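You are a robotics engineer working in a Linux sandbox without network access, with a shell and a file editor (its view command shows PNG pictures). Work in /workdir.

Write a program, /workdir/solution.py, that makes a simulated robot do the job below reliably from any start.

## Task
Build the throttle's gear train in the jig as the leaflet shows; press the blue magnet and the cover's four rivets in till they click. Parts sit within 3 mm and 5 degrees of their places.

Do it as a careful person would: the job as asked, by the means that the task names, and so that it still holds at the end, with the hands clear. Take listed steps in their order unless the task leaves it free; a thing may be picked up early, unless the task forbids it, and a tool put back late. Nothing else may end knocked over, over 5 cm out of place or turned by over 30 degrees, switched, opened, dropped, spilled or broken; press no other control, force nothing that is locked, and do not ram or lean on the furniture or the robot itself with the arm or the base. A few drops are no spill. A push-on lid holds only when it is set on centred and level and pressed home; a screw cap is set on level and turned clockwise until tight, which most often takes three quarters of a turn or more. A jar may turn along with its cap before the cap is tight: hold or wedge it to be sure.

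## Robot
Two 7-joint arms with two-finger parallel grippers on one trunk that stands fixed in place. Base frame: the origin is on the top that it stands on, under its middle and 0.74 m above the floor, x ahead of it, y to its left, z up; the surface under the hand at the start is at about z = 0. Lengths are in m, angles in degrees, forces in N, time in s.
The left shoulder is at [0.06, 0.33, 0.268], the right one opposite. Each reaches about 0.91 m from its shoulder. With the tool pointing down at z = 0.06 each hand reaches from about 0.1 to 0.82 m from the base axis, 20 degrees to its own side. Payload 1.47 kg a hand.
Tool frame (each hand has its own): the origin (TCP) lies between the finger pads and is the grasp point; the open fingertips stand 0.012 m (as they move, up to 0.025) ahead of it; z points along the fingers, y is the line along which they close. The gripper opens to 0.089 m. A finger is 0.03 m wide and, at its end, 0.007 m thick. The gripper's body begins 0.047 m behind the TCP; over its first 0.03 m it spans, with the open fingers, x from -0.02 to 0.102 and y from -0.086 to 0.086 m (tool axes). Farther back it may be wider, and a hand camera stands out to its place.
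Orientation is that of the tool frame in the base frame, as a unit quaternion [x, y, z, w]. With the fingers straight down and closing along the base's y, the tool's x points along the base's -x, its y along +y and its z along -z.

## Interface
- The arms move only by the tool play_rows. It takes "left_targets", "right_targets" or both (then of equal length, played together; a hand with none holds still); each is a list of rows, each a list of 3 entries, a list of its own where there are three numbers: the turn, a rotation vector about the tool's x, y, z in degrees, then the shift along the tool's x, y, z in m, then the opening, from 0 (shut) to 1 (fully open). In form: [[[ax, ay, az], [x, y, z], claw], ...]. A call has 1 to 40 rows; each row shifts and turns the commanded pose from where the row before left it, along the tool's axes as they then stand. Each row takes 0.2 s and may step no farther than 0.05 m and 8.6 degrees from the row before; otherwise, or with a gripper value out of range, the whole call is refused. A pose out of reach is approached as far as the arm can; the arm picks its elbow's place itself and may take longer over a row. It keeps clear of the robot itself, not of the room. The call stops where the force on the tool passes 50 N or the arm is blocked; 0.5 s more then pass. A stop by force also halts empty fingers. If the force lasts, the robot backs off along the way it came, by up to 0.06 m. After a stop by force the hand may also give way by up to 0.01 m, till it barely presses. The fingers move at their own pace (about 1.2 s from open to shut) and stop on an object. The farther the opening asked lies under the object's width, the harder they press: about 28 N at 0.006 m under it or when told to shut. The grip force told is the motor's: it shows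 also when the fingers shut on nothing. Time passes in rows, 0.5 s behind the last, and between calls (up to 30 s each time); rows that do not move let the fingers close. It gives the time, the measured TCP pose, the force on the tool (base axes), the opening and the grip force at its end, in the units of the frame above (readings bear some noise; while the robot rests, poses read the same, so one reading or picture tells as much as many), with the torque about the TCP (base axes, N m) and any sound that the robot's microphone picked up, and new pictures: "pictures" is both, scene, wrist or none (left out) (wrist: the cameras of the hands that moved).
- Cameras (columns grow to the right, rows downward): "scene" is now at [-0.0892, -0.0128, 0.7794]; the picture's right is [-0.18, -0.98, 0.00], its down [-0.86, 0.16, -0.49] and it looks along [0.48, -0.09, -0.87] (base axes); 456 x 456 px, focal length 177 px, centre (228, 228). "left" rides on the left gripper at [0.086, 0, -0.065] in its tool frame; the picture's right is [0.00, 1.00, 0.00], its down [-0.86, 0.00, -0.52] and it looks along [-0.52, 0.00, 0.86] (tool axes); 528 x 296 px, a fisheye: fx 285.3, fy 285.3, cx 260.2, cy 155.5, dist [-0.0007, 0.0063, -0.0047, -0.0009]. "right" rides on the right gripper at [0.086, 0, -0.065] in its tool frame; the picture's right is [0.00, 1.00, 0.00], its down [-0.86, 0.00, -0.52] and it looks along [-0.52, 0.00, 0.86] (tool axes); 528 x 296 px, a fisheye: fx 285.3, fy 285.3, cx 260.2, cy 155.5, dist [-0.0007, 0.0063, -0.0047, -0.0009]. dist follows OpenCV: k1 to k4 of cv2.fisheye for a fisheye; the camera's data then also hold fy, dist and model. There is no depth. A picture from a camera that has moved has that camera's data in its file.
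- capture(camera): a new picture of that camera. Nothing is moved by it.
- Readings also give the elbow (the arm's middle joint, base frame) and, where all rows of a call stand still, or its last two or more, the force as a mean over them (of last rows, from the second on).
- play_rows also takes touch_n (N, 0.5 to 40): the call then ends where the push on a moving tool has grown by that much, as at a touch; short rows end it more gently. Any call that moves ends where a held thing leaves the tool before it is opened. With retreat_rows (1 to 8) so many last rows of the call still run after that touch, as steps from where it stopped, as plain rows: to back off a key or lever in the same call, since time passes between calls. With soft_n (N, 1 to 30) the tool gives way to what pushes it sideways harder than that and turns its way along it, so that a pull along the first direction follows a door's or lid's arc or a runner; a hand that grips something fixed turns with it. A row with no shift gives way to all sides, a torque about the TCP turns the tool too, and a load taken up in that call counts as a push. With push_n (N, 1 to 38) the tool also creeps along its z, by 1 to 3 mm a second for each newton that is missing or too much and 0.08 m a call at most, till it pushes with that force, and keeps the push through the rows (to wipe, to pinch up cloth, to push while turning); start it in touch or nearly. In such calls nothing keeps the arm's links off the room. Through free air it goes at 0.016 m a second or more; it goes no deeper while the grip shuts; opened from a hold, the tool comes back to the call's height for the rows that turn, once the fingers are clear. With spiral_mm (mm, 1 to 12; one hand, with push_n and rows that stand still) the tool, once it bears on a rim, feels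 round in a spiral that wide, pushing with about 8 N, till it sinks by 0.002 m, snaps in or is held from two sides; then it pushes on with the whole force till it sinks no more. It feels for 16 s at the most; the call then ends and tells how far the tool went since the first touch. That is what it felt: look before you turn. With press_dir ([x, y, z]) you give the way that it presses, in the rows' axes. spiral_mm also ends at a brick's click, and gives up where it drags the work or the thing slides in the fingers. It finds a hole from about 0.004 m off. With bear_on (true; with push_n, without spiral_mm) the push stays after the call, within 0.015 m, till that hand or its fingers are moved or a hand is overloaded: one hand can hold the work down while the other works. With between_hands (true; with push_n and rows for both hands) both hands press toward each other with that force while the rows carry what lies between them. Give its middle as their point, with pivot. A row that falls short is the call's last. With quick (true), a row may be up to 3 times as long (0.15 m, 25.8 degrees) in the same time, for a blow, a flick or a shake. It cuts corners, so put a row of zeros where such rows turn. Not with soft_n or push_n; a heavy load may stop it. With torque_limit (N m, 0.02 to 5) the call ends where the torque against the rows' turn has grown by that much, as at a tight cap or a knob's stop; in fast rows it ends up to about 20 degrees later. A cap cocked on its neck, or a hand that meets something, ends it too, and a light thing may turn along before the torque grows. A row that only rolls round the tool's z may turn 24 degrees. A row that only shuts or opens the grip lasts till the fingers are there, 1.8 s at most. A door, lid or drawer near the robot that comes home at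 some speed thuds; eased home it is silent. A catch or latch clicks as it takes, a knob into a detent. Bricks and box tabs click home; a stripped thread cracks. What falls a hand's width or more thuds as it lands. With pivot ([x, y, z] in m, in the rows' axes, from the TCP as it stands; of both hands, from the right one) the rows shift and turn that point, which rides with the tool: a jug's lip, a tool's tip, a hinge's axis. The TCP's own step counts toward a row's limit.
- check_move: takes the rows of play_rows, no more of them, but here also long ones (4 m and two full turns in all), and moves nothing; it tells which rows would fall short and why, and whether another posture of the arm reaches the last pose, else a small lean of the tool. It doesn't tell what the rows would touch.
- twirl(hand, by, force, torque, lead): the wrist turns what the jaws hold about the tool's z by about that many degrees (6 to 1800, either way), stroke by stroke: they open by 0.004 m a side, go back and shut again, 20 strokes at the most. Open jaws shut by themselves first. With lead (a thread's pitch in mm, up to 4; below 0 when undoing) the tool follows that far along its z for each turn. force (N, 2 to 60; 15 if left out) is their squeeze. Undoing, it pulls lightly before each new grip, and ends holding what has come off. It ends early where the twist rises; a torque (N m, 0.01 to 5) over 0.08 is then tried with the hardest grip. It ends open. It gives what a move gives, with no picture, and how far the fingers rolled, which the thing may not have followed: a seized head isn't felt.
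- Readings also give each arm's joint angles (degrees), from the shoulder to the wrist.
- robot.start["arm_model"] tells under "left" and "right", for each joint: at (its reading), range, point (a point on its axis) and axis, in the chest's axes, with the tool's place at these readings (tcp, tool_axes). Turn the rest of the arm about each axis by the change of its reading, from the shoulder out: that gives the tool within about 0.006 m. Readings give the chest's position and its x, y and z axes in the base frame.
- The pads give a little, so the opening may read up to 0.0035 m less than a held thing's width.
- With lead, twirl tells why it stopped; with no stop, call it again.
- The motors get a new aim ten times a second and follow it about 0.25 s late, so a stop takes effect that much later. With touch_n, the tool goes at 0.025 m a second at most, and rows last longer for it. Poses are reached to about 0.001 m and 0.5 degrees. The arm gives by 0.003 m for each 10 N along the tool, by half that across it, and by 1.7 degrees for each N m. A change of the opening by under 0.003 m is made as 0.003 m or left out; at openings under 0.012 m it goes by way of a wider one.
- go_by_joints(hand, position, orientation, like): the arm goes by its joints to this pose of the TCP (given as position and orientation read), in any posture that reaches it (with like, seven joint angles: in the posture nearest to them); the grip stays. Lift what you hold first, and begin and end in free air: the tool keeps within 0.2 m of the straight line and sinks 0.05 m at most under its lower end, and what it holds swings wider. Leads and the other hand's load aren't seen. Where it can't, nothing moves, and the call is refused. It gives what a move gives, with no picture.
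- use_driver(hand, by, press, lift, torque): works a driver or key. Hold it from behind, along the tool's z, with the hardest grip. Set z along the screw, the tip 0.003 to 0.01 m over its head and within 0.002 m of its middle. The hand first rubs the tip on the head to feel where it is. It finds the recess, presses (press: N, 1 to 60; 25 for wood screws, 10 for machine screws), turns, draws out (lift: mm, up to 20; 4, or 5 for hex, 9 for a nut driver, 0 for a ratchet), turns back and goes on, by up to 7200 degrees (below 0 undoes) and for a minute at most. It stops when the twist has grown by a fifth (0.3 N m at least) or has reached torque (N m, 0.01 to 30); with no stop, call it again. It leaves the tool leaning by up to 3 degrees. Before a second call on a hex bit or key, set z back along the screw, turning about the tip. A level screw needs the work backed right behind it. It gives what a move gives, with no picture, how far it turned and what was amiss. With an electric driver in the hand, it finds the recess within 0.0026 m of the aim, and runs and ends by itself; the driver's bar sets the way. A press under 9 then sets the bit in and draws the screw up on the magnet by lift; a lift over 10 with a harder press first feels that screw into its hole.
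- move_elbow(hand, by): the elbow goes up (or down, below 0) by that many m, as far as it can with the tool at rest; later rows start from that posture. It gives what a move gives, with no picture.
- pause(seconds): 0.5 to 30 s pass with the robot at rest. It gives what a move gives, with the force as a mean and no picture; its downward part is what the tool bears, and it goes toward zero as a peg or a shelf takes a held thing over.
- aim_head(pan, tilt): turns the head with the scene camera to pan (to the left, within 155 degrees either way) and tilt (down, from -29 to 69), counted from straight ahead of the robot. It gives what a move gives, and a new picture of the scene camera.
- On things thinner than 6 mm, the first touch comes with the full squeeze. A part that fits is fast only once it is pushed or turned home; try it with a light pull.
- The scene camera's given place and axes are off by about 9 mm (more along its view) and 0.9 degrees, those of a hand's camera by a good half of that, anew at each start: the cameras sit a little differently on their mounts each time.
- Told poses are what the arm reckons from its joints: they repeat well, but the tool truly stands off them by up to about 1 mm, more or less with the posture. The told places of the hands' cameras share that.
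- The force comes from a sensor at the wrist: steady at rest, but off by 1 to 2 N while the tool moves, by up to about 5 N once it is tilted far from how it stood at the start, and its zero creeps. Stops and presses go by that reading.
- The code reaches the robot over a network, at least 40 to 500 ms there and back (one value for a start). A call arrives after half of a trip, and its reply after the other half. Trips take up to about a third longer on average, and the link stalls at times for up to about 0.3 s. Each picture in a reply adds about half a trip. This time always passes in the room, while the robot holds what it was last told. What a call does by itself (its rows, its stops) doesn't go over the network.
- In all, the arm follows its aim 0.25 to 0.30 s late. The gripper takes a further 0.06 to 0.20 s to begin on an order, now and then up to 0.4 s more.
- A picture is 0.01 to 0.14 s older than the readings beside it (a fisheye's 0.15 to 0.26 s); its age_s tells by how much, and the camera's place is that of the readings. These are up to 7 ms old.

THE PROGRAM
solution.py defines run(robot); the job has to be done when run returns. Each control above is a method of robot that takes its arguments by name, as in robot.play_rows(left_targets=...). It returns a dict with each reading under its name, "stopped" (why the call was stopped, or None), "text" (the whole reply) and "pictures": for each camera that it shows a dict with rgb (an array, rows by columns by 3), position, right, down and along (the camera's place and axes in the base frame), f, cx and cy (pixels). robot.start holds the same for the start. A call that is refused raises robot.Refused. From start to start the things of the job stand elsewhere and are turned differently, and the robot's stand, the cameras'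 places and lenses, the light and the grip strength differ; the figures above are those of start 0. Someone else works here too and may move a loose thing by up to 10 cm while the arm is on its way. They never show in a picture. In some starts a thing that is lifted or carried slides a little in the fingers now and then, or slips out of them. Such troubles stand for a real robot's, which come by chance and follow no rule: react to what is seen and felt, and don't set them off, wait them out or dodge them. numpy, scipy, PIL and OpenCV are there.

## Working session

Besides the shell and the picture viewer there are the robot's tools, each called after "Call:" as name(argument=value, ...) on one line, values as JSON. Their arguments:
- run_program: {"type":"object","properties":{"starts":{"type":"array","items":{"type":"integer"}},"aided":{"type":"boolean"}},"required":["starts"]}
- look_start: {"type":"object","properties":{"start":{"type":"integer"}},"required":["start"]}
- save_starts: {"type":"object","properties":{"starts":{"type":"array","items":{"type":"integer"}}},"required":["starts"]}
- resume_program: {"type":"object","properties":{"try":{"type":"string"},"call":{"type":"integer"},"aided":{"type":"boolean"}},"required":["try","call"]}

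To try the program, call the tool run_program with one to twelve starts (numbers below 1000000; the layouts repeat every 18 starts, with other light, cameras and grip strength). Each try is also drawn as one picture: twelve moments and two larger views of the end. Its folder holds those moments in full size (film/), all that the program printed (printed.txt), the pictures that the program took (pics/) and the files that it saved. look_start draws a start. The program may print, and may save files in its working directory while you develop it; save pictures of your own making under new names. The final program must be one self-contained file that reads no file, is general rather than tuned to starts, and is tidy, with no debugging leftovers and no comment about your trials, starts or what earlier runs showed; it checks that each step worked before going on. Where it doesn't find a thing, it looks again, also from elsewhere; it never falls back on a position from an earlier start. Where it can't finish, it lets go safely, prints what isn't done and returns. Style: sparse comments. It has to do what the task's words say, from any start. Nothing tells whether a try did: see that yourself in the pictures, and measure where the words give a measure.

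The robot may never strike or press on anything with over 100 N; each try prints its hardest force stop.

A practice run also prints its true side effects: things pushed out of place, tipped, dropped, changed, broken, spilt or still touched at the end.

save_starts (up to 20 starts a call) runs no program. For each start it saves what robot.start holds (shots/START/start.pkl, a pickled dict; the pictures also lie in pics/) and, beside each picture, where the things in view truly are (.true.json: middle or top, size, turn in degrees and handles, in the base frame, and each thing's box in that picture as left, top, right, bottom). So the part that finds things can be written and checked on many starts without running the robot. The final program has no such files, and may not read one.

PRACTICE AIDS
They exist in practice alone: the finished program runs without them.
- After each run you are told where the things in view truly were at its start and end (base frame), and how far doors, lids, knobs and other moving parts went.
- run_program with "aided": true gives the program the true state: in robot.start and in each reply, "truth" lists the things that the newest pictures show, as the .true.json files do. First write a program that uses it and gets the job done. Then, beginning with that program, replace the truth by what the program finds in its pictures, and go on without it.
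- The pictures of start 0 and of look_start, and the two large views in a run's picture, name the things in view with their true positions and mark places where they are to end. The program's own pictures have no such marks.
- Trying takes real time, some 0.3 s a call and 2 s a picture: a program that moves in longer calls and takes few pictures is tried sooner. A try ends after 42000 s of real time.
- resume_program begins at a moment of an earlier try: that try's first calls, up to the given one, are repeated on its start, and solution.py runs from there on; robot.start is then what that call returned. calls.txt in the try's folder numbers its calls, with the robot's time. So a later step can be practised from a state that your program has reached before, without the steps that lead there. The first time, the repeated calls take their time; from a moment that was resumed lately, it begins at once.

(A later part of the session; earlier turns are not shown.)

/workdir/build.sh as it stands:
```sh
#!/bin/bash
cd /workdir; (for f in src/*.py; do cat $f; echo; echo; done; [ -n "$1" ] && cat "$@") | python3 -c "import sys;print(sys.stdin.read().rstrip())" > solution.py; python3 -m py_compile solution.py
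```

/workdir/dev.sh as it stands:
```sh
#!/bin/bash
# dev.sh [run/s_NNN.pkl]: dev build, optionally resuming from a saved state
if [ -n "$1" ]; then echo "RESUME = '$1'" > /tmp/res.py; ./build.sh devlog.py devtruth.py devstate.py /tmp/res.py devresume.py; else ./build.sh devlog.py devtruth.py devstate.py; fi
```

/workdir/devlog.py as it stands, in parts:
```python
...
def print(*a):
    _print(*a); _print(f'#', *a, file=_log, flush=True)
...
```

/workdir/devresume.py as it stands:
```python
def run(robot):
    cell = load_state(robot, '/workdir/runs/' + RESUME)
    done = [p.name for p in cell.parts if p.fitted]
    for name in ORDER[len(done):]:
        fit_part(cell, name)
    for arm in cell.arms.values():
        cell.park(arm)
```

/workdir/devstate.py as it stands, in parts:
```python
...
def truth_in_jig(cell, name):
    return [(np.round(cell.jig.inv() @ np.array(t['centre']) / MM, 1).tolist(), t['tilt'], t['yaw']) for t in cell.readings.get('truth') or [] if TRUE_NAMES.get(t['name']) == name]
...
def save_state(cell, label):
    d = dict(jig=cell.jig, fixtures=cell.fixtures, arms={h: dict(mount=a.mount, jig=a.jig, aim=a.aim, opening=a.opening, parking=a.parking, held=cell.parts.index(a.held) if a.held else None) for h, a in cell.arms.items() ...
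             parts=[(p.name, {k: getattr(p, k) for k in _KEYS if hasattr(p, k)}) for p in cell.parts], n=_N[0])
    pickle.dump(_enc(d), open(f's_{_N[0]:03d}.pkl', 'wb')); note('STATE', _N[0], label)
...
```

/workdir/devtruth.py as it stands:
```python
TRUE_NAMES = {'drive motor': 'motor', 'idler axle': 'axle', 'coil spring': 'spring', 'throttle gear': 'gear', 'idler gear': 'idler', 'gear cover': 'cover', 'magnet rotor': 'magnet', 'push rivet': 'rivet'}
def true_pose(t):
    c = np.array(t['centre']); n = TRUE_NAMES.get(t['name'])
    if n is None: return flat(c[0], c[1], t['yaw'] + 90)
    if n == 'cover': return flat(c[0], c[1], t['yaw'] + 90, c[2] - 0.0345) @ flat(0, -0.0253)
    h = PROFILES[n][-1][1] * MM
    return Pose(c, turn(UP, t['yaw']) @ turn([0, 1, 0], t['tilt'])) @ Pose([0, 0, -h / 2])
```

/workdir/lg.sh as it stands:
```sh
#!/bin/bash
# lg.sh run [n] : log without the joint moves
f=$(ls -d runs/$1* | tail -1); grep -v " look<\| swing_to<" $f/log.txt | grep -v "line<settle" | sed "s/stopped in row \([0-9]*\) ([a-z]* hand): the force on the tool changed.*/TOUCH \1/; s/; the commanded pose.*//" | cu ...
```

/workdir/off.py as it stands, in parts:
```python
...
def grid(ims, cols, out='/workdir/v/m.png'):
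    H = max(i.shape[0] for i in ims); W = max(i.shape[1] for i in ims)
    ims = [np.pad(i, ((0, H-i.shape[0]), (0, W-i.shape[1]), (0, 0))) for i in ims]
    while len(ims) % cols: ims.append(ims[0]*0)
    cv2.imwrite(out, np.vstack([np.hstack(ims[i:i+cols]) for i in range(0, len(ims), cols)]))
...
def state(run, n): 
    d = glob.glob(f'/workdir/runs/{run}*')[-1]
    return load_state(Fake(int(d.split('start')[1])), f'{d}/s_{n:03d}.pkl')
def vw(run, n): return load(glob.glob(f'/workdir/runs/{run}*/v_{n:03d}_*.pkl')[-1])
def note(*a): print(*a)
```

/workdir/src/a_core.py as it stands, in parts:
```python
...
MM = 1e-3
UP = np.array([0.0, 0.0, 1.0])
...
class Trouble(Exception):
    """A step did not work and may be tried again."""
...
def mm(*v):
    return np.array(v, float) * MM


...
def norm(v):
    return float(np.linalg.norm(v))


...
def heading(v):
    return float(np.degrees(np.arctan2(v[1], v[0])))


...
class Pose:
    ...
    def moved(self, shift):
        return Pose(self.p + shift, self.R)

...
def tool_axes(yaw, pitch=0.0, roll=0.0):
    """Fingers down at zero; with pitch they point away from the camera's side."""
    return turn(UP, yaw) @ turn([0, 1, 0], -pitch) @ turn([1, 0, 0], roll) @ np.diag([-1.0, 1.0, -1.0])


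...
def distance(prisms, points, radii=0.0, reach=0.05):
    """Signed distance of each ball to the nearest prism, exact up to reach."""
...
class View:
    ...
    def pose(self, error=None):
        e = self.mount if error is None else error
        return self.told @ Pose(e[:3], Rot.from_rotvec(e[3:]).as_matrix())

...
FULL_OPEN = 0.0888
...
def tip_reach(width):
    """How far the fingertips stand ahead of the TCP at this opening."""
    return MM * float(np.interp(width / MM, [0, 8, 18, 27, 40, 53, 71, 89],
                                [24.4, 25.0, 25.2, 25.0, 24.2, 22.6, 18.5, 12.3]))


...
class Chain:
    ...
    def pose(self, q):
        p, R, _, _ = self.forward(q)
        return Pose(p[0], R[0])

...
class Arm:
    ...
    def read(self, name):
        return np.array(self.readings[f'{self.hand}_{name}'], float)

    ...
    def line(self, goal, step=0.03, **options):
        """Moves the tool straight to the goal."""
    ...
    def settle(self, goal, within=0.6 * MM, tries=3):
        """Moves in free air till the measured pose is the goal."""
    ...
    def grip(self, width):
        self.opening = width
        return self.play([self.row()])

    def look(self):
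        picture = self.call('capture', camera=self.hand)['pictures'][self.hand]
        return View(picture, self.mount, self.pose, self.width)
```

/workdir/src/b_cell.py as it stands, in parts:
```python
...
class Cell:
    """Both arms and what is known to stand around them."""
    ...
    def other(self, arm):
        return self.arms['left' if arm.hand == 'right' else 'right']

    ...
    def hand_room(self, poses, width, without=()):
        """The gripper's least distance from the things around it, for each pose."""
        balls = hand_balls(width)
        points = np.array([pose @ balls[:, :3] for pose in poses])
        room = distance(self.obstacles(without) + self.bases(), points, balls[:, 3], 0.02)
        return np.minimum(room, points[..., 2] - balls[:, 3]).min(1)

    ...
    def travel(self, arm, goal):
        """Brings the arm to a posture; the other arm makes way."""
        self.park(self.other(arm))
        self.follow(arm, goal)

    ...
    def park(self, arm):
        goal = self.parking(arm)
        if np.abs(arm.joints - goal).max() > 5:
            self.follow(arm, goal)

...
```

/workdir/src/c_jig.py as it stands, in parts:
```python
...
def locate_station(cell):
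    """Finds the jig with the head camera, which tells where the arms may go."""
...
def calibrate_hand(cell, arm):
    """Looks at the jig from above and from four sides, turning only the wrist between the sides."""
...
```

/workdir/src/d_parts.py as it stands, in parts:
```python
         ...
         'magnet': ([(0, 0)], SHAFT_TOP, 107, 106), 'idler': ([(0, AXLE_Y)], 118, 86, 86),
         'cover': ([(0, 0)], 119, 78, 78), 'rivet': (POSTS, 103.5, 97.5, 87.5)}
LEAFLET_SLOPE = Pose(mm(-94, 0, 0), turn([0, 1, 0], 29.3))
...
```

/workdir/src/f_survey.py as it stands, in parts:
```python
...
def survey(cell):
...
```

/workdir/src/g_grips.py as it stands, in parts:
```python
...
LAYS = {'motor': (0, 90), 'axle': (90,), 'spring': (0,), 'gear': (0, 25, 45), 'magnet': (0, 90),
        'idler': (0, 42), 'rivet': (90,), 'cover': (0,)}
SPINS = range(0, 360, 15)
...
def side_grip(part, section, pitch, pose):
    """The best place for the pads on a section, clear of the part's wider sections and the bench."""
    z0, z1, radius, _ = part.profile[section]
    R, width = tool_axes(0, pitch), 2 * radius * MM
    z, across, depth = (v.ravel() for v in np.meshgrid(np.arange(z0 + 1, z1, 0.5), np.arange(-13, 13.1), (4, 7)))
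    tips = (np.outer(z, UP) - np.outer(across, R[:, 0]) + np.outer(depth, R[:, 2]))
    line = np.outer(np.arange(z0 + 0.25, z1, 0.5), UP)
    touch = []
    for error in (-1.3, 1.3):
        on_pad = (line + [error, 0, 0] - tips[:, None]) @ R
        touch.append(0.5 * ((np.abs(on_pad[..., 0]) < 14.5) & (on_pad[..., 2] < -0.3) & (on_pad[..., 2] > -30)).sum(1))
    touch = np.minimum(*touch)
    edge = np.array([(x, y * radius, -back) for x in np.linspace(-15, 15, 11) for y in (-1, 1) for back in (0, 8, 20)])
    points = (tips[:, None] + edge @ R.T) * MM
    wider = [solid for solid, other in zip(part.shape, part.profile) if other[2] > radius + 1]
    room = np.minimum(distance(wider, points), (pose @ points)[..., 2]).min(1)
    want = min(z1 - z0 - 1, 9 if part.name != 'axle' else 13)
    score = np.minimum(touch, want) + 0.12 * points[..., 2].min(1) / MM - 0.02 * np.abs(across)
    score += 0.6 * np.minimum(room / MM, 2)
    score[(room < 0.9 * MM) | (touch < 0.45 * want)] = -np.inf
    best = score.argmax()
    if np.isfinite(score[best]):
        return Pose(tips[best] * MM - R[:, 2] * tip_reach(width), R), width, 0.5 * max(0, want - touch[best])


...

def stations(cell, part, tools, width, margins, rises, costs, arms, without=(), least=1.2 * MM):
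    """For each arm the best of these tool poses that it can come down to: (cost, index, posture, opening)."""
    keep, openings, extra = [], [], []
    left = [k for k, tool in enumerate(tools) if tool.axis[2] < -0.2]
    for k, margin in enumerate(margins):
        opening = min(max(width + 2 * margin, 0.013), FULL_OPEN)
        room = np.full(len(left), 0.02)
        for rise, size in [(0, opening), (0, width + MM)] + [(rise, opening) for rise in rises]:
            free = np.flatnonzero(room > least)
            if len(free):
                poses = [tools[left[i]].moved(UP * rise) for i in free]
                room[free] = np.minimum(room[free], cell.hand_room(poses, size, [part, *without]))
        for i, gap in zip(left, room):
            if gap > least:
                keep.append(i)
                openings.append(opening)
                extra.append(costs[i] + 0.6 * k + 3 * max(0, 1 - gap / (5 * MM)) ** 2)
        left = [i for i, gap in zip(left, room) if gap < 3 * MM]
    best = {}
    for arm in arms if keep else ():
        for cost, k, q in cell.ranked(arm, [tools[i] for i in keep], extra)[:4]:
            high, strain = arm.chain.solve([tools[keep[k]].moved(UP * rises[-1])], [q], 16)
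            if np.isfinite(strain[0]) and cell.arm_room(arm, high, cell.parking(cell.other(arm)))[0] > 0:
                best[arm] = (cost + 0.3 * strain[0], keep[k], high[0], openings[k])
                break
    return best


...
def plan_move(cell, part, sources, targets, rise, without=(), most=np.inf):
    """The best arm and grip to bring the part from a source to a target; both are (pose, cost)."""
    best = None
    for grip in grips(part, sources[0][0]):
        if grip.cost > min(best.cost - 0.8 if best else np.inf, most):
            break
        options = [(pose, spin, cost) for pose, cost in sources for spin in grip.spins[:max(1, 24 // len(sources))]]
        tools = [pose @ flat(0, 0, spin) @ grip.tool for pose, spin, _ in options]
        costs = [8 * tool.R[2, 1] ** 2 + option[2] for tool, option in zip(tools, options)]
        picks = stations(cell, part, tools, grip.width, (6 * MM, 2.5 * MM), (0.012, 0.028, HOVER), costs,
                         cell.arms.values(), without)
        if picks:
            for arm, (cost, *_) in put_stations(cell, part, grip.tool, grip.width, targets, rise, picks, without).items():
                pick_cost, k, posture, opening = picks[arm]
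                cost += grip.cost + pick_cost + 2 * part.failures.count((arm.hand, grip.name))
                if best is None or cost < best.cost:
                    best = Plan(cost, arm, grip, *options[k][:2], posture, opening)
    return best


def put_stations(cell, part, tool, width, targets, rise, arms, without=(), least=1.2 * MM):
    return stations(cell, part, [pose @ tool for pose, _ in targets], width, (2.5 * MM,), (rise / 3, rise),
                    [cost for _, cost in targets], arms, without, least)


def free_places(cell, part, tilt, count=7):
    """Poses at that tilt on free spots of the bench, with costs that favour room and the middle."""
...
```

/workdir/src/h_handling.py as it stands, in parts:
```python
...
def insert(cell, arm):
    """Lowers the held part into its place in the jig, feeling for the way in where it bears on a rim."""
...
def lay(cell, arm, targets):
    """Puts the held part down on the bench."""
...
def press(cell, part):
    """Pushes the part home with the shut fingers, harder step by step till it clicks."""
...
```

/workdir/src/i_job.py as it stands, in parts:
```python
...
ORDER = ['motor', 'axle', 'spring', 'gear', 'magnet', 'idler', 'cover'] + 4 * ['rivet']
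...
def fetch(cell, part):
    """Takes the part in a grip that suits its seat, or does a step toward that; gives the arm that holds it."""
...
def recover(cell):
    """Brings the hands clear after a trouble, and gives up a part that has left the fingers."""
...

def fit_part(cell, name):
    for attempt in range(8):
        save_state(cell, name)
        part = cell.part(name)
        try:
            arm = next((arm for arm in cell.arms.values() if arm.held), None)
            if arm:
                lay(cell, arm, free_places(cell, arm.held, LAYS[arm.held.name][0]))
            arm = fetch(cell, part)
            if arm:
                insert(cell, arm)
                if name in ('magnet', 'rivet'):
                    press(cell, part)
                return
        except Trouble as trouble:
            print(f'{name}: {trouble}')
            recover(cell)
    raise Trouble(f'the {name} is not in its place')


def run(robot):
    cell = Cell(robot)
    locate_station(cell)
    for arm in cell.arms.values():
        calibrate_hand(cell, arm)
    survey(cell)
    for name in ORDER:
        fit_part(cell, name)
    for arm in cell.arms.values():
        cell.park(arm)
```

```bash
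cd /workdir && cat src/h_handling.py off.py
```

```text
# ---------------------------------------------------------------- taking and putting

def review(cell, view):
    """Forgets where a loose part lay if the picture shows that it is gone."""
    for part in cell.parts:
        if part.pose is None or part.fitted or part.racked:
            continue
        middle = part.pose @ part.middle
        if norm(middle - view.eye) < 0.4 and view.inside(view.project(middle), 15):
            sighting = Sighting(view, part, part.pose, cell.solids([part]))
            if sighting.share > 0.6 and likeness([sighting], sighting.slide(part.pose, 0.006)[1]) < 0.35:
                print(f'the {part.name} is no longer where it was')
                part.lose(middle)


def find_lost(cell):
    for part in cell.parts:
        if part.pose is None and part.grasp is None:
            near = [part.last_seen * [1, 1, 0] + mm(x, y, 0) for x, y in ((0, 0), (0, 0), (-90, 0), (90, 0))]
            if not seek(cell, near + [cell.jig @ mm(x, y, 0) for x, y in SURVEY + WIDER], len(cell.views)):
                raise Trouble('a part is nowhere to be seen')


def holder_in(cell, view):
    """The axle's pose from a picture of its holder."""
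    holder, axle = Holder(), cell.part('axle')
    pose = Pose(R=cell.jig.R).moved(axle.pose.p - cell.jig.R @ AXLE_STAND)
    solids = [solid for solid in cell.solids([axle]) if not any(solid is own for own in cell.fixtures['racks'])]
    sightings = [Sighting(view, holder, pose, solids)]
    found = fit(sightings, lambda x: nudged(holder, pose, *x), [30, 30, 1])
    return likeness(sightings, found), found @ Pose(AXLE_STAND)


def inspect(cell, part):
    """Measures a loose part from close by and from two sides."""
    for _ in range(3):
        find_lost(cell)
        spot, away = part.pose @ part.middle, 0.17 if part.profile else 0.22
        views = [cell.look_at(spot, away, (0, 20), without=[part])]
        if part.racked:
            score, pose = holder_in(cell, views[0])
        else:
            views.append(cell.look_at(spot, away, (40, 25), [views[0].arm], [views[0].eye], [part]))
            solids = cell.solids([part])
            score, pose = locate(part, views, spot, solids)
            sightings = [Sighting(view, part, pose, solids) for view in views]
            score = min([score] + [likeness([s], pose) for s in sightings if s.share > 0.4])
        note('inspect', part.name, round(score, 2), versus(cell, part, pose))
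        if score > 0.55:
            part.pose = levelled(pose) if part.profile else pose
            review(cell, views[-1])
            if all(other.pose is not None for other in cell.parts):
                return
        else:
            part.lose(spot)
    raise Trouble(f'the {part.name} could not be measured')


def holds(arm):
    return arm.held is not None and abs(arm.width - arm.held.width) < 2.8 * MM


def check_hold(arm):
    if not holds(arm):
        raise Trouble(f'the {arm.held.name} is not between the fingers')


def see_held(cell, arm, view):
    """Measures how the held part sits between the pads."""
    part, grasp = arm.held, arm.held.grasp
    pads = UP * (tip_reach(arm.width) - 4 * MM)

    def vary(x):
        return view.tool @ grasp.turned(turn([0, 1, 0], x[3]), pads).moved(x[:3] * MM)

    sightings = [Sighting(view, part, view.tool @ grasp, cell.solids())]
    pose = fit(sightings, vary, [30, 0.3, 0.3, 0.3])
    new = view.tool.inv() @ pose
    note('held', view.name, part.name, round(likeness(sightings, pose), 2), round(sightings[0].share, 2), np.round((new @ part.middle - grasp @ part.middle) / MM, 1), round(new.angle_to(grasp), 1), 'TRUE', slid(cell, arm))


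def take(cell, part, plan):
    arm, grip = plan.arm, plan.grip
    part.failures.append((arm.hand, grip.name))
    if abs(arm.width - plan.opening) > 2 * MM:
        arm.grip(plan.opening)
    cell.travel(arm, plan.posture)
    view = cell.look(arm)
    if not part.racked:
        sightings, rough = [Sighting(view, part, part.pose, cell.solids([part]))], part.pose
        pose = fit(sightings, lambda x: nudged(part, rough, *x), [1.5, 1.5, 1])
        note('hover', part.name, round(likeness(sightings, pose), 2), round(sightings[0].share, 2), np.round((pose.p - rough.p) / MM, 2), versus(cell, part, pose))
        if sightings[0].share > 0.3:
            if likeness(sightings, pose) < 0.5:
                part.lose(rough @ part.middle)
                raise Trouble(f'the {part.name} is no longer where it was')
            part.pose = pose
    source = part.pose @ flat(0, 0, plan.spin)
    tool = source @ grip.tool
    arm.settle(tool.moved(UP * 0.035), MM)
    if arm.line(tool, 0.004, touch_n=6)['stopped']:
        raise Trouble('the fingers met something')
    arm.settle(tool, 0.9 * MM, 2)
    arm.grip(max(0.0, grip.width - 8 * MM))
    grasp = arm.pose.inv() @ source
    part.grasp = Pose(grasp.p * [1, 0, 1] + grip.tool.inv().p * [0, 1, 0], grip.tool.R.T)
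    arm.held, part.pose, part.width = part, None, grip.width
    check_hold(arm)
    see_held(cell, arm, cell.look(arm))
    arm.line(arm.aim.moved(UP * HOVER), 0.01)
    part.racked = False
    check_hold(arm)
    see_held(cell, arm, cell.look(arm))
    part.failures.pop()


def see_jig(cell, arm, view):
    """The jig's pose as this picture has it, which cancels the arm's own error in this posture."""
    fitted = [part for part in cell.parts if part.fitted]
    screens = [solid for part in fitted for solid in part.prisms()]
    screens += placed(view.tool, [(frame, size + mm(2, 2, 2, 0)) for frame, size in finger_prisms(view.width)])
    if arm.held:
        screens += placed(view.tool @ arm.held.grasp, arm.held.shape)
    holes = JIG_HOLES[:6 - min(len(fitted), 2)]

    def vary(x):
        return arm.jig @ flat(x[0] * MM, x[1] * MM, x[3], x[2] * MM)

    def residuals(x):
        return np.r_[((view.project(vary(x) @ points) - uv) * normal).sum(1) * 0.6, x / [2, 2, 0.7, 0.4]]

    x = np.zeros(4)
    for reach in (5, 2):
        points, uv, normal = hole_edges(view, vary(x), holes, reach, lambda p: ~hidden(screens, view.eye, p))
        if len(points) < 20:
            return arm.jig
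        x = least_squares(residuals, x, loss='soft_l1', f_scale=0.3).x
    note('jig', len(points), np.round(x, 2), round(float(np.median(np.abs(residuals(x)))) / 0.6, 2))
    return vary(x)


def seats(cell, part, jig):
    """The poses in which the part may be let go in the jig, and the height of the way down to them."""
    spots, entry, release, _ = SEATS[part.name]
    taken = [other.seat for other in cell.parts if other.name == part.name and other.fitted]
    return ([(jig @ Pose(mm(*spot, release)) @ flat(0, 0, spin), 0) for spot in spots if spot not in taken
             for spin in (SPINS if part.profile else [0])], (entry - release + 14) * MM)


def carry(cell, arm, targets, rise):
    """Brings the held part over the best of the targets; gives that target and the opening for letting go."""
    part = arm.held
    found = put_stations(cell, part, part.grasp.inv(), part.width, targets, rise, [arm], least=-1.5 * MM)
    if not found:
        raise Trouble(f'the {part.name} cannot be put down in this grip')
    _, k, posture, opening = found[arm]
    cell.travel(arm, posture)
    check_hold(arm)
    return targets[k][0], opening


def let_go(arm, opening, rise):
    part = arm.held
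    part.pose, part.grasp, arm.held = arm.pose @ part.grasp, None, None
    arm.grip(opening)
    arm.line(arm.aim.moved(UP * rise), 0.01)


def insert(cell, arm):
    """Lowers the held part into its place in the jig, feeling for the way in where it bears on a rim."""
    part = arm.held
    spots, entry, release, home = SEATS[part.name]
    seat, opening = carry(cell, arm, *seats(cell, part, arm.jig))
    seat = arm.jig.inv() @ seat
    view = cell.look(arm)
    jig = see_jig(cell, arm, view) if part.name != 'rivet' else arm.jig
    see_held(cell, arm, view)

    def tool_at(height):
        return jig @ seat.moved(mm(0, 0, height - release)) @ part.grasp.inv()

    def foot():
        return (jig.inv() @ (arm.pose @ part.grasp.p))[2] / MM

    arm.settle(tool_at(entry + 5))
    arm.line(tool_at(release if release > home + 1 else home - 4), 0.0015, touch_n=4)
    note('down', part.name, np.round((jig.inv() @ (arm.pose @ part.grasp.p) - seat.p) / MM, 1))
    for _ in range(2):
        check_hold(arm)
        if foot() > release + 2:
            arm.play([arm.row()] * 3, push_n=8, spiral_mm=5, press_dir=(arm.pose.R.T @ -UP).tolist())
            arm.aim = arm.pose
            note('spiral', part.name, np.round((jig.inv() @ (arm.pose @ part.grasp.p) - seat.p) / MM, 1))
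    cell.look(arm); note('in', 'TRUE', slid(cell, arm))
    if foot() > release + 2.5:
        raise Trouble(f'the {part.name} did not go in')
    let_go(arm, opening, HOVER)
    part.seat = min(spots, key=lambda spot: norm(mm(*spot) - seat.p[:2]))
    part.pose, part.fitted = jig @ seat.moved(mm(0, 0, home - release)), True
    cell.look(arm); note('seated', truth_in_jig(cell, part.name))


def lay(cell, arm, targets):
    """Puts the held part down on the bench."""
    part = arm.held
    target, opening = carry(cell, arm, targets, HOVER)
    see_held(cell, arm, cell.look(arm))
    tool = target @ part.grasp.inv()
    arm.settle(tool.moved(UP * 0.015), MM)
    arm.line(tool.moved(-UP * 0.002), 0.002, touch_n=4)
    let_go(arm, opening, HOVER)


def press(cell, part):
    """Pushes the part home with the shut fingers, harder step by step till it clicks."""
    top = part.pose @ mm(0, 0, part.height)
    tools = [Pose(top - R[:, 2] * tip_reach(0) + UP * MM, R) for R in (tool_axes(yaw) for yaw in SPINS)]
    found = stations(cell, part, tools, 0.0, (0,), (0.02, 0.04), np.zeros(len(tools)), cell.arms.values(), least=0)
    if not found:
        raise Trouble(f'the {part.name} cannot be reached to press it')
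    arm = min(found, key=lambda arm: found[arm][0])
    _, k, posture, _ = found[arm]
    arm.grip(0)
    cell.travel(arm, posture)
    arm.settle(tools[k].moved(UP * 0.014), MM)
    rest, clicks = arm.force, arm.clicks
    arm.line(tools[k].moved(-UP * 0.004), 0.0015, touch_n=4)
    note('press touch', np.round((arm.pose.p - tools[k].p) / MM + UP, 1))
    for _ in range(20):
        push = arm.force - rest
        if arm.clicks > clicks or push[2] > 44 or norm(arm.force) > 46:
            break
        if arm.line(arm.aim.moved(MM * (push * [0.3, 0.3, 0] - 2 * UP)))['stopped']:
            break
    note('press end', np.round((arm.pose.p - tools[k].p) / MM + UP, 1), arm.force - rest, arm.clicks - clicks)
    arm.line(tools[k].moved(UP * 0.04), 0.01)
    cell.look(arm); note('pressed', truth_in_jig(cell, part.name))
# offline helpers: load the program's code and saved views
import pickle, glob, sys, numpy as np, cv2
exec(compile(''.join(open(f).read() + '\n' for f in sorted(glob.glob('/workdir/src/*.py'))), 'prog', 'exec'))
np.set_printoptions(precision=2, suppress=True, linewidth=160)
class Fake:
    class Refused(Exception): pass
    def __init__(s, n): s.start = pickle.load(open(f'/workdir/shots/{n % 18}/start.pkl', 'rb'))
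def set_joints(arm, q):
    arm.readings[f'{arm.hand}_joint angles'] = list(q); p = arm.chain.pose(np.array(q, float))
    arm.readings[f'{arm.hand}_position'] = p.p; arm.readings[f'{arm.hand}_orientation'] = Rot.from_matrix(p.R).as_quat(); arm.aim = p
def load(f, mount=None):
    d = pickle.load(open(f, 'rb'))
    if 'told' in d:
        R = d['told'][1]
        pic = dict(rgb=d['rgb'], f=d['focal'][0], fy=d['focal'][1], cx=d['centre'][0], cy=d['centre'][1], dist=d['dist'], position=d['told'][0], right=R[:, 0], down=R[:, 1], along=R[:, 2])
        v = View(pic, d['mount'] if mount is None else mount, Pose(*d['tool']), d['width']); v.truth = d.get('truth'); v.hand = d['hand']
    else:
        v = View(d, np.zeros(6) if mount is None else mount); v.tool = v.told @ CAMERA.inv(); v.width = FULL_OPEN
    v.name = f.split('/')[-1][:-4]
    return v
def zoom(view, centre, half, sc, curves=(), gamma=1.0, pix=(), label=None, rgb=None):
    u, v = view.project(np.array(centre))
    M = np.array([[-1/sc, 0, u+half], [0, -1/sc, v+half]]); n = int(2*half*sc)
    im = cv2.warpAffine(view.rgb if rgb is None else rgb, M, (n, n), flags=cv2.INTER_CUBIC | cv2.WARP_INVERSE_MAP)
    im = (255*(im/255.)**gamma).astype(np.uint8)[..., ::-1].copy()
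    for uvs, col in [(view.project(P), (0, 255, 0)) for P in curves] + [(p, (255, 0, 255)) for p in pix]:
        for a in np.stack([(u+half-uvs[:, 0])*sc, (v+half-uvs[:, 1])*sc], -1): cv2.circle(im, (int(a[0]*16), int(a[1]*16)), 13, col, -1, cv2.LINE_AA, 4)
    if label: cv2.putText(im, label, (3, 14), 0, 0.45, (0, 255, 255), 1)
    return im
def grid(ims, cols, out='/workdir/v/m.png'):
    H = max(i.shape[0] for i in ims); W = max(i.shape[1] for i in ims)
    ims = [np.pad(i, ((0, H-i.shape[0]), (0, W-i.shape[1]), (0, 0))) for i in ims]
    while len(ims) % cols: ims.append(ims[0]*0)
    cv2.imwrite(out, np.vstack([np.hstack(ims[i:i+cols]) for i in range(0, len(ims), cols)]))
exec(open('/workdir/devtruth.py').read())
def dataset(run, pat='*'):
    cal = pickle.load(open(f'/workdir/runs/{run}/cal.pkl', 'rb'))
    views = []
    for f in sorted(glob.glob(f'/workdir/runs/{run}/v_{pat}.pkl')):
        v = load(f); v.mount = cal['mount'][v.hand]; views.append(v)
    return cal, views
RUNS = [f'011_start{n}' for n in (108, 112, 118, 119, 121, 122)]
def make(n): return Cover() if n == 'cover' else Part(n)
def true_cell(run, cal, truth=None):
    cell = Cell(Fake(int(run.split('start')[1]))); cell.jig = Pose(*cal['jig']['right'])
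    cell.fixtures = dict(jig=placed(cell.jig, JIG), racks=placed(cell.jig, HOLDER + RACK), sign=placed(cell.jig, SIGN_FRAME))
    for t in truth or cal['truth']:
        if t['name'] in TRUE_NAMES:
            p = make(TRUE_NAMES[t['name']]); p.pose = true_pose(t); p.c = np.array(t['centre']); p.t = t; cell.parts.append(p)
        else: cell.fixtures['leaflet'] = placed(true_pose(t), LEAFLET); cell.leaflet = true_pose(t)
    return cell
_N = [0]
exec(open('/workdir/devstate.py').read())
def state(run, n): 
    d = glob.glob(f'/workdir/runs/{run}*')[-1]
    return load_state(Fake(int(d.split('start')[1])), f'{d}/s_{n:03d}.pkl')
def vw(run, n): return load(glob.glob(f'/workdir/runs/{run}*/v_{n:03d}_*.pkl')[-1])
def note(*a): print(*a)
```

```bash
cd /workdir && ls runs/021_start6 | head -60; ls runs/021_start6/film; ./lg.sh 021 70
```

```text
calls.txt
film
film.png
log.txt
pics
printed.txt
s_249.pkl
s_302.pkl
s_325.pkl
s_350.pkl
s_401.pkl
solution.py
v_252_inspect.pkl
v_254_inspect.pkl
v_263_take.pkl
v_267_take.pkl
v_269_take.pkl
v_274_insert.pkl
v_279_insert.pkl
v_282_insert.pkl
v_302_press.pkl
v_305_inspect.pkl
v_307_inspect.pkl
v_310_take.pkl
v_314_take.pkl
v_316_take.pkl
v_319_insert.pkl
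v_322_insert.pkl
v_325_insert.pkl
v_327_inspect.pkl
v_329_inspect.pkl
v_335_take.pkl
v_339_take.pkl
v_341_take.pkl
v_344_insert.pkl
v_347_insert.pkl
v_350_insert.pkl
v_356_inspect.pkl
v_358_inspect.pkl
v_361_take.pkl
v_365_take.pkl
v_367_take.pkl
v_373_insert.pkl
v_377_insert.pkl
v_380_insert.pkl
v_401_press.pkl
00_404s.png
01_426s.png
02_449s.png
03_449s.png
04_474s.png
05_499s.png
06_525s.png
07_555s.png
08_585s.png
09_585s.png
10_616s.png
11_643s.png
312 t506.9 c8 r70 r line<take<fetch<fit_part 9 {'touch_n': 6} p [405.6, 173.3, 30.7] F [-0.1, 0.8, -0.3] w 26.0 g 0.1  
313 t509.0 c8 r71 r grip<take<fetch<fit_part 1  p [405.2, 173.3, 30.3] F [0.0, 0.6, -0.2] w 14.0 g 18.9  
# held v_314_take rivet 0.98 0.73 [-0.3 -0.   0.1] 0.1 TRUE [ 0.  -0.8  0.1] tilt 90/90
315 t511.1 c8 r73 r line<take<fetch<fit_part 5  p [405.6, 173.0, 75.7] F [0.0, 1.0, -0.8] w 14.0 g 18.5  
# held v_316_take rivet 0.96 0.72 [0.2 0.1 0.1] 0.0 TRUE [-0.6 -0.3  0. ] tilt 90/90
# held v_319_insert rivet 0.56 0.72 [1.1 0.  0.1] 0.0 TRUE [0.3 0.2 0.9] tilt 1/0
321 t521.4 c9 r81 r line<insert<fit_part<run 8 {'touch_n': 4} p [426.6, 58.9, 126.1] F [-0.3, 0.9, -0.2] w 14.0 g 18.2  
# down rivet [-0.  -0.5 -0.9]
# in TRUE [-0.5 -0.1 -0. ] tilt 1/0
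323 t523.5 c9 r83 r grip<let_go<insert<fit_part 1  p [426.6, 58.9, 126.4] F [-0.1, 0.9, -0.1] w 18.8 g 0.1  
324 t525.2 c9 r84 r line<let_go<insert<fit_part 5  p [426.7, 59.3, 172.0] F [-0.2, 0.7, -0.4] w 18.8 g 0.1  
# seated [([42.9, 61.6, 104.0], 0, -1.0), ([-118.1, -346.3, 7.0], 90, -145.0), ([52.2, -0.4, 102.0], 0, 48.0), ([-30.3, -293.8, 7.0], 90, -129.0)]
# rivet: the rivet cannot be reached to press it
# STATE 325 rivet
# inspect rivet 0.95 err [ 0.1 -0.2 -0. ] tilt 90/90 yaw 51/-129.0
# plan left (14, 3) 6.4 [-22.7   0.   29.7] 26
330 t538.0 c12 r94 l grip<take<fetch<fit_part 1  p [195.8, 564.0, 348.2] F [0.4, -0.1, -0.5] w 26.0 g 0.0  
# hover rivet 0.98 1.0 [-0.67 -0.62  0.  ] err [-0.5 -0.8 -0. ] tilt 90/90 yaw 51/-129.0
337 t550.8 c13 r101 l line<take<fetch<fit_part 9 {'touch_n': 6} p [338.1, -283.8, 30.6] F [0.4, 0.1, -1.1] w 26.0 g 0.0  
338 t552.7 c13 r102 l grip<take<fetch<fit_part 1  p [338.0, -283.8, 30.3] F [0.4, 0.1, -1.0] w 14.0 g 18.7  
# held v_339_take rivet 0.97 0.71 [ 0.5 -0.3  0.4] 0.1 TRUE [-0.6 -1.3 -0.6] tilt 90/90
340 t554.9 c13 r104 l line<take<fetch<fit_part 5  p [337.4, -283.7, 75.4] F [0.4, 0.2, -1.3] w 14.0 g 19.0  
# held v_341_take rivet 0.96 0.71 [0.3 0.1 0.6] 0.1 TRUE [-1.  -0.4 -0.8] tilt 90/90
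# held v_344_insert rivet 0.79 0.73 [ 0.8 -0.3  0.2] 0.1 TRUE [-0.   0.3  0.6] tilt 1/0
346 t563.3 c13 r112 l line<insert<fit_part<run 8 {'touch_n': 4} p [294.2, 52.1, 126.3] F [1.1, 0.8, -0.3] w 14.0 g 18.4  
# down rivet [ 0.  -0.4 -0.9]
# in TRUE [0.1 0.9 0.8] tilt 1/0
348 t565.3 c13 r114 l grip<let_go<insert<fit_part 1  p [294.2, 52.1, 126.4] F [1.2, 0.9, -0.3] w 18.8 g 0.1  
349 t567.1 c13 r115 l line<let_go<insert<fit_part 5  p [293.6, 52.4, 172.1] F [1.0, 0.7, -0.1] w 18.8 g 0.0  
# seated [([-118.1, -346.3, 7.0], 90, -145.0), ([-43.1, 61.1, 104.0], 0, -162.0)]
# rivet: the rivet cannot be reached to press it
# STATE 350 rivet
# inspect rivet 0.94 err [-1.1 -0.9 -0. ] tilt 90/90 yaw 35/-145.0
# plan left (14, 2) 6.7 [-19.5   0.   33.7] 26
359 t589.2 c16 r130 l grip<take<fetch<fit_part 1  p [250.6, -341.9, 86.2] F [0.0, 0.0, -0.3] w 25.6 g 0.2  
# hover rivet 0.98 1.0 [-0.59  0.08  0.  ] err [-1.7 -0.8 -0. ] tilt 90/90 yaw 35/-145.0
363 t598.4 c16 r135 l line<take<fetch<fit_part 9 {'touch_n': 6} p [255.9, -336.9, 26.0] F [0.2, -0.2, -0.9] w 25.6 g 0.0  
364 t600.4 c16 r137 l grip<take<fetch<fit_part 1  p [256.0, -336.9, 26.9] F [0.0, 0.4, 1.7] w 14.0 g 19.0  
# held v_365_take rivet 0.96 0.7 [-1.1 -0.6  0.2] 0.1 TRUE [-0.6 -0.8 -1.1] tilt 90/90
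366 t602.6 c17 r139 l line<take<fetch<fit_part 5  p [255.7, -336.8, 71.5] F [1.0, -0.2, -1.2] w 14.0 g 18.9  
# held v_367_take rivet 0.94 0.71 [-1.2 -0.2  0.4] 0.2 TRUE [-1.5 -0.2 -1.5] tilt 90/90
# held v_373_insert rivet 0.92 0.68 [-0.9 -0.4  0.2] 0.1 TRUE [-1.2  0.3 -0.1] tilt 1/0
376 t615.8 c17 r151 l line<insert<fit_part<run 8 {'touch_n': 4} p [290.3, -13.1, 131.9] F [0.6, 0.5, -0.3] w 13.6 g 18.3  
# down rivet [0.2 0.4 0.1]
# in TRUE [-0.6 -0.1 -0.1] tilt 1/0
378 t617.2 c17 r153 l grip<let_go<insert<fit_part 1  p [290.3, -13.1, 131.9] F [0.6, 0.5, -0.3] w 18.8 g 0.0  
379 t619.0 c17 r154 l line<let_go<insert<fit_part 5  p [290.2, -13.4, 177.0] F [0.5, 0.2, -0.4] w 18.8 g 0.1  
# seated [([-51.8, -0.9, 104.0], 0, -137.0), ([-43.1, 61.1, 104.0], 0, -162.0)]
381 t620.7 c17 r155 l grip<press<fit_part<run 1  p [290.2, -13.4, 177.0] F [0.4, 0.2, -0.4] w 0.0 g 23.1  
384 t625.6 c17 r158 l line<press<fit_part<run 13 {'touch_n': 4} p [307.5, -3.6, 148.9] F [0.2, 0.1, 0.3] w 0.0 g 22.6  TOUCH 5
# press touch [ 0.1 -0.1 11. ]
385 t626.5 c17 r159 l line<press<fit_part<run 1  p [307.8, -4.1, 148.8] F [-0.5, 0.3, 3.5] w 0.0 g 21.9  
386 t627.5 c17 r160 l line<press<fit_part<run 1  p [307.9, -4.1, 148.7] F [0.4, 0.5, 6.3] w 0.0 g 22.1  
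387 t628.5 c17 r161 l line<press<fit_part<run 1  p [307.9, -4.1, 148.6] F [-1.5, 2.7, 10.9] w 0.0 g 22.4  
388 t629.4 c17 r162 l line<press<fit_part<run 1  p [308.2, -4.1, 148.6] F [-1.8, 1.7, 13.5] w 0.0 g 22.5  
389 t630.4 c17 r163 l line<press<fit_part<run 1  p [308.1, -4.1, 148.5] F [-0.8, 2.9, 15.5] w 0.0 g 21.4  
390 t631.3 c17 r164 l line<press<fit_part<run 1  p [308.1, -4.1, 148.5] F [-2.1, 2.6, 18.7] w 0.0 g 22.0  
391 t632.4 c17 r166 l line<press<fit_part<run 1  p [308.0, -4.0, 148.4] F [-3.2, 2.5, 22.1] w 0.0 g 21.8  
392 t633.4 c17 r167 l line<press<fit_part<run 1  p [307.9, -4.0, 148.3] F [-2.4, 2.5, 24.6] w 0.0 g 22.1  
393 t634.3 c17 r168 l line<press<fit_part<run 1  p [307.8, -4.0, 148.2] F [-1.7, 4.2, 28.1] w 0.0 g 22.4  
394 t635.3 c17 r169 l line<press<fit_part<run 1  p [307.7, -3.8, 148.1] F [-0.3, 1.6, 29.5] w 0.0 g 21.8  
395 t636.2 c17 r170 l line<press<fit_part<run 1  p [307.7, -3.8, 148.1] F [-1.5, 3.2, 33.6] w 0.0 g 22.2  
396 t637.2 c17 r171 l line<press<fit_part<run 1  p [307.3, -4.0, 147.9] F [-2.9, 3.2, 36.8] w 0.0 g 22.0  
397 t638.2 c17 r172 l line<press<fit_part<run 1  p [307.2, -3.9, 147.8] F [-1.9, 2.8, 39.3] w 0.0 g 22.6  
398 t639.1 c17 r173 l line<press<fit_part<run 1  p [307.2, -3.8, 147.7] F [-2.6, 2.5, 42.4] w 0.0 g 21.5  
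399 t640.1 c17 r174 l line<press<fit_part<run 1  p [307.1, -3.8, 147.7] F [-2.4, 3.9, 46.1] w 0.0 g 22.3  
# press end [-0.3 -0.3  9.8] [-2.6  3.8 46.2] 0
400 t642.3 c17 r176 l line<press<fit_part<run 7  p [307.8, -2.9, 178.9] F [0.1, -0.1, -0.5] w 0.0 g 23.0  
# pressed [([42.9, 61.6, 104.0], 0, -1.0), ([-51.8, -0.9, 104.0], 0, -137.0), ([-43.1, 61.1, 104.0], 0, -162.0)]
# STATE 401 rivet
```

```bash
cd /workdir && python3 - <<'E'
from off import *
ims=[]
for n in (302,401,380,322):
    v=vw('021',n); im=cv2.resize(v.rgb[::-1,::-1,::-1],None,fx=1.6,fy=1.6,interpolation=cv2.INTER_CUBIC); ims.append(im)
grid(ims,2)
E
```

```text
(no output)
```

View /workdir/v/m.png

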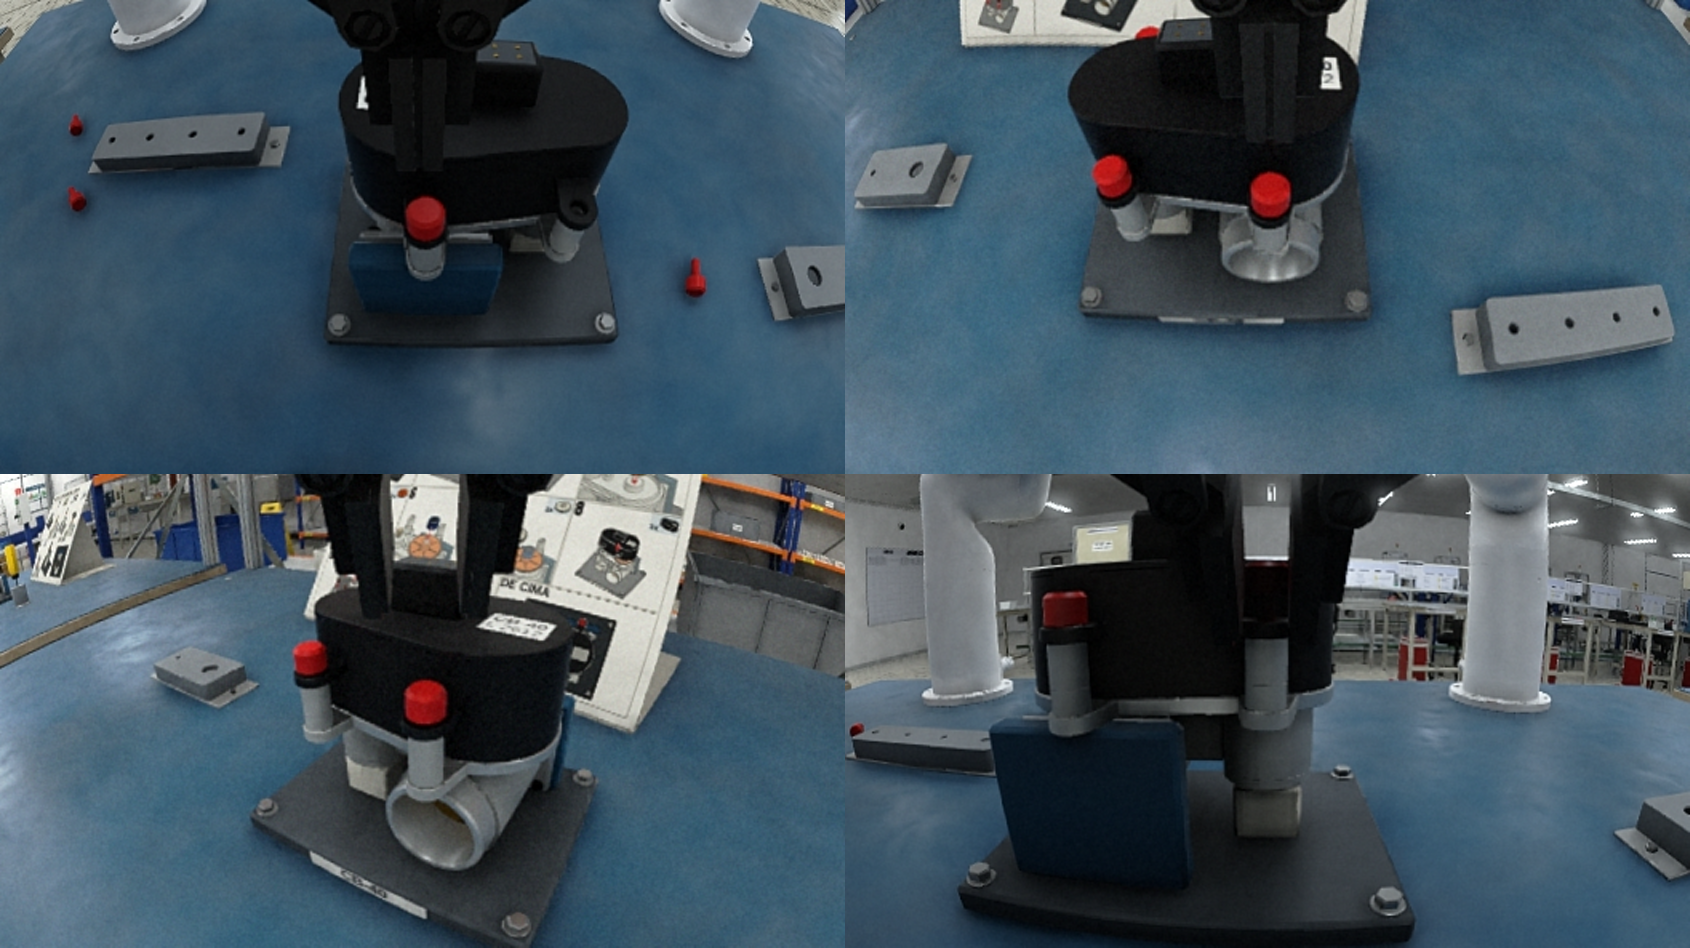

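```bash
cd /workdir && python3 - <<'E'
import re
def sub(f, a, b):
    s=open(f).read(); assert s.count(a)==1, (f, a, s.count(a)); open(f,'w').write(s.replace(a,b))
g='src/g_grips.py'
sub(g,'''def stations(cell, part, tools, width, margins, rises, costs, arms, without=(), least=1.2 * MM):''','''def wider(width, margin):
    return min(max(width + 2 * margin * MM, 0.013), FULL_OPEN)


def stations(cell, part, tools, width, options, rises, costs, arms, without=(), least=1.2 * MM):''')
sub(g,'''    for k, margin in enumerate(margins):
        opening = min(max(width + 2 * margin, 0.013), FULL_OPEN)
''','''    for k, opening in enumerate(options):
''')
sub(g,'''grip.width, (6 * MM, 2.5 * MM), (0.012''','''grip.width, [wider(grip.width, 6), wider(grip.width, 2.5)], (0.012''')
sub(g,'''width, (2.5 * MM,), (rise / 3''','''width, [wider(width, 2.5)], (rise / 3''')
sub(g,'''    wider = [solid for solid, other in zip(part.shape, part.profile) if other[2] > radius + 1]
    room = np.minimum(distance(wider, points)''','''    broader = [solid for solid, other in zip(part.shape, part.profile) if other[2] > radius + 1]
    room = np.minimum(distance(broader, points)''')
h='src/h_handling.py'
s=open(h).read()
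s=s[:s.index('def press(')]+'''def press(cell, part):
    """Pushes the part home with the shut fingers, harder step by step till it clicks."""
    top = part.pose @ mm(0, 0, part.height)
    tools = [Pose(top + UP * (tip_reach(0) + MM), tool_axes(heading(cell.jig.R[:, 0]) + yaw)) for yaw in SPINS]
    found = stations(cell, part, tools, 0.0, [0.0], (0.02, 0.04), np.zeros(len(tools)), cell.arms.values(), least=2.5 * MM)
    if not found:
        raise Trouble(f'the {part.name} cannot be reached to press it')
    arm = min(found, key=lambda arm: found[arm][0] + (arm is cell.other(part.arm)))
    _, k, posture, _ = found[arm]
    arm.grip(0)
    cell.travel(arm, posture)
    arm.settle(tools[k].moved(UP * 0.014), MM)
    rest, clicks = arm.force, arm.clicks
    arm.line(tools[k].moved(-UP * 0.004), 0.0015, touch_n=4)
    note('press touch', np.round((arm.pose.p - tools[k].p) / MM + UP, 1))
    for _ in range(20):
        push = arm.force - rest
        if arm.clicks > clicks or push[2] > 44 or norm(arm.force) > 46:
            break
        if arm.line(arm.aim.moved(MM * (push * [0.3, 0.3, 0] - 2.5 * UP)))['stopped']:
            break
    note('press end', np.round((arm.pose.p - tools[k].p) / MM + UP, 1), arm.force - rest, arm.clicks - clicks)
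    arm.line(tools[k].moved(UP * 0.04), 0.01)
    cell.look(arm); note('pressed', truth_in_jig(cell, part.name))
    if arm.clicks == clicks:
        raise Trouble(f'the {part.name} did not click')
'''
open(h,'w').write(s)
sub(h,'''    part.pose, part.fitted = jig @ seat''','''    part.arm = arm
    part.pose, part.fitted = jig @ seat''')
sub(h,'''            near = [part.last_seen * [1, 1, 0] + mm(x, y, 0) for x, y in ((0, 0), (0, 0), (-90, 0), (90, 0))]
''','''            near = [part.last_seen * [1, 1, 0] + mm(x, y, 0) for x, y in ((0, 0), (0, 0), (-90, 0), (90, 0))
                    if part.last_seen is not None]
''')
sub('src/d_parts.py',"103.5, 97.5, 87.5)}","103.5, 97.5, 89)}")
j='src/i_job.py'
s=open(j).read()
s=s[:s.index('def fit_part(')]+'''def fit_part(cell, name):
    part = cell.part(name)
    for attempt in range(8):
        save_state(cell, name)
        try:
            arm = next((arm for arm in cell.arms.values() if arm.held), None)
            if arm:
                lay(cell, arm, free_places(cell, arm.held, LAYS[arm.held.name][0]))
            if not part.fitted:
                arm = fetch(cell, part)
                if arm:
                    insert(cell, arm)
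            if part.fitted:
                if name in ('magnet', 'rivet'):
                    press(cell, part)
                return
        except Trouble as trouble:
            print(f'{name}: {trouble}')
            recover(cell)
    raise Trouble(f'the {name} is not in its place')


def run(robot):
    cell = Cell(robot)
    locate_station(cell)
    for arm in cell.arms.values():
        calibrate_hand(cell, arm)
    survey(cell)
    for name in ORDER:
        fit_part(cell, name)
    for arm in cell.arms.values():
        cell.park(arm)
'''
open(j,'w').write(s)
E
./dev.sh && python3 - <<'E'
import sys; sys.path.insert(0,'/workdir')
from off import *
cell=state('021',401)
for p in cell.parts:
    if p.name=='rivet':
        top=p.pose@mm(0,0,26)
        tools = [Pose(top + UP * (tip_reach(0) + MM), tool_axes(heading(cell.jig.R[:, 0]) + yaw)) for yaw in SPINS]
        print(p.seat, np.round(cell.hand_room(tools,0.0,[p])/MM,1))
E
```

```text
(52.15, 0) [1.1 0.2 0.6 0.6 1.3 3.2 4.4 2.7 1.  0.6 0.4 0.3 1.1 0.2 0.6 0.6 1.3 3.2 4.4 2.7 1.  0.6 0.4 0.3]
(43.15, 62) [0.4 0.5 0.1 0.5 0.6 1.3 3.  3.5 1.4 0.7 0.5 0.1 0.4 0.5 0.1 0.5 0.6 1.3 3.  3.5 1.4 0.7 0.5 0.1]
(-43.15, 62) [-0.1 -0.4  0.3  0.5  1.1  2.9  2.6  1.   0.5  0.2 -0.4  0.  -0.1 -0.4  0.3  0.5  1.1  2.9  2.6  1.   0.5  0.2 -0.4  0. ]
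(-52.15, 0) [1.2 0.5 0.6 0.6 1.1 2.8 4.6 3.3 1.4 0.7 0.6 0.4 1.2 0.5 0.6 0.6 1.1 2.8 4.6 3.3 1.4 0.7 0.6 0.4]
```

```bash
cd /workdir && python3 - <<'E'
def sub(f, a, b):
    s=open(f).read(); assert s.count(a)==1, (f, a, s.count(a)); open(f,'w').write(s.replace(a,b))
sub('src/h_handling.py','''    top = part.pose @ mm(0, 0, part.height)
''','''    top = part.pose @ mm(0, 0, part.height) + cell.jig.R @ mm(np.sign(part.seat[0]), 0, 0)
''')
E
./dev.sh
```

```text
(no output)
```

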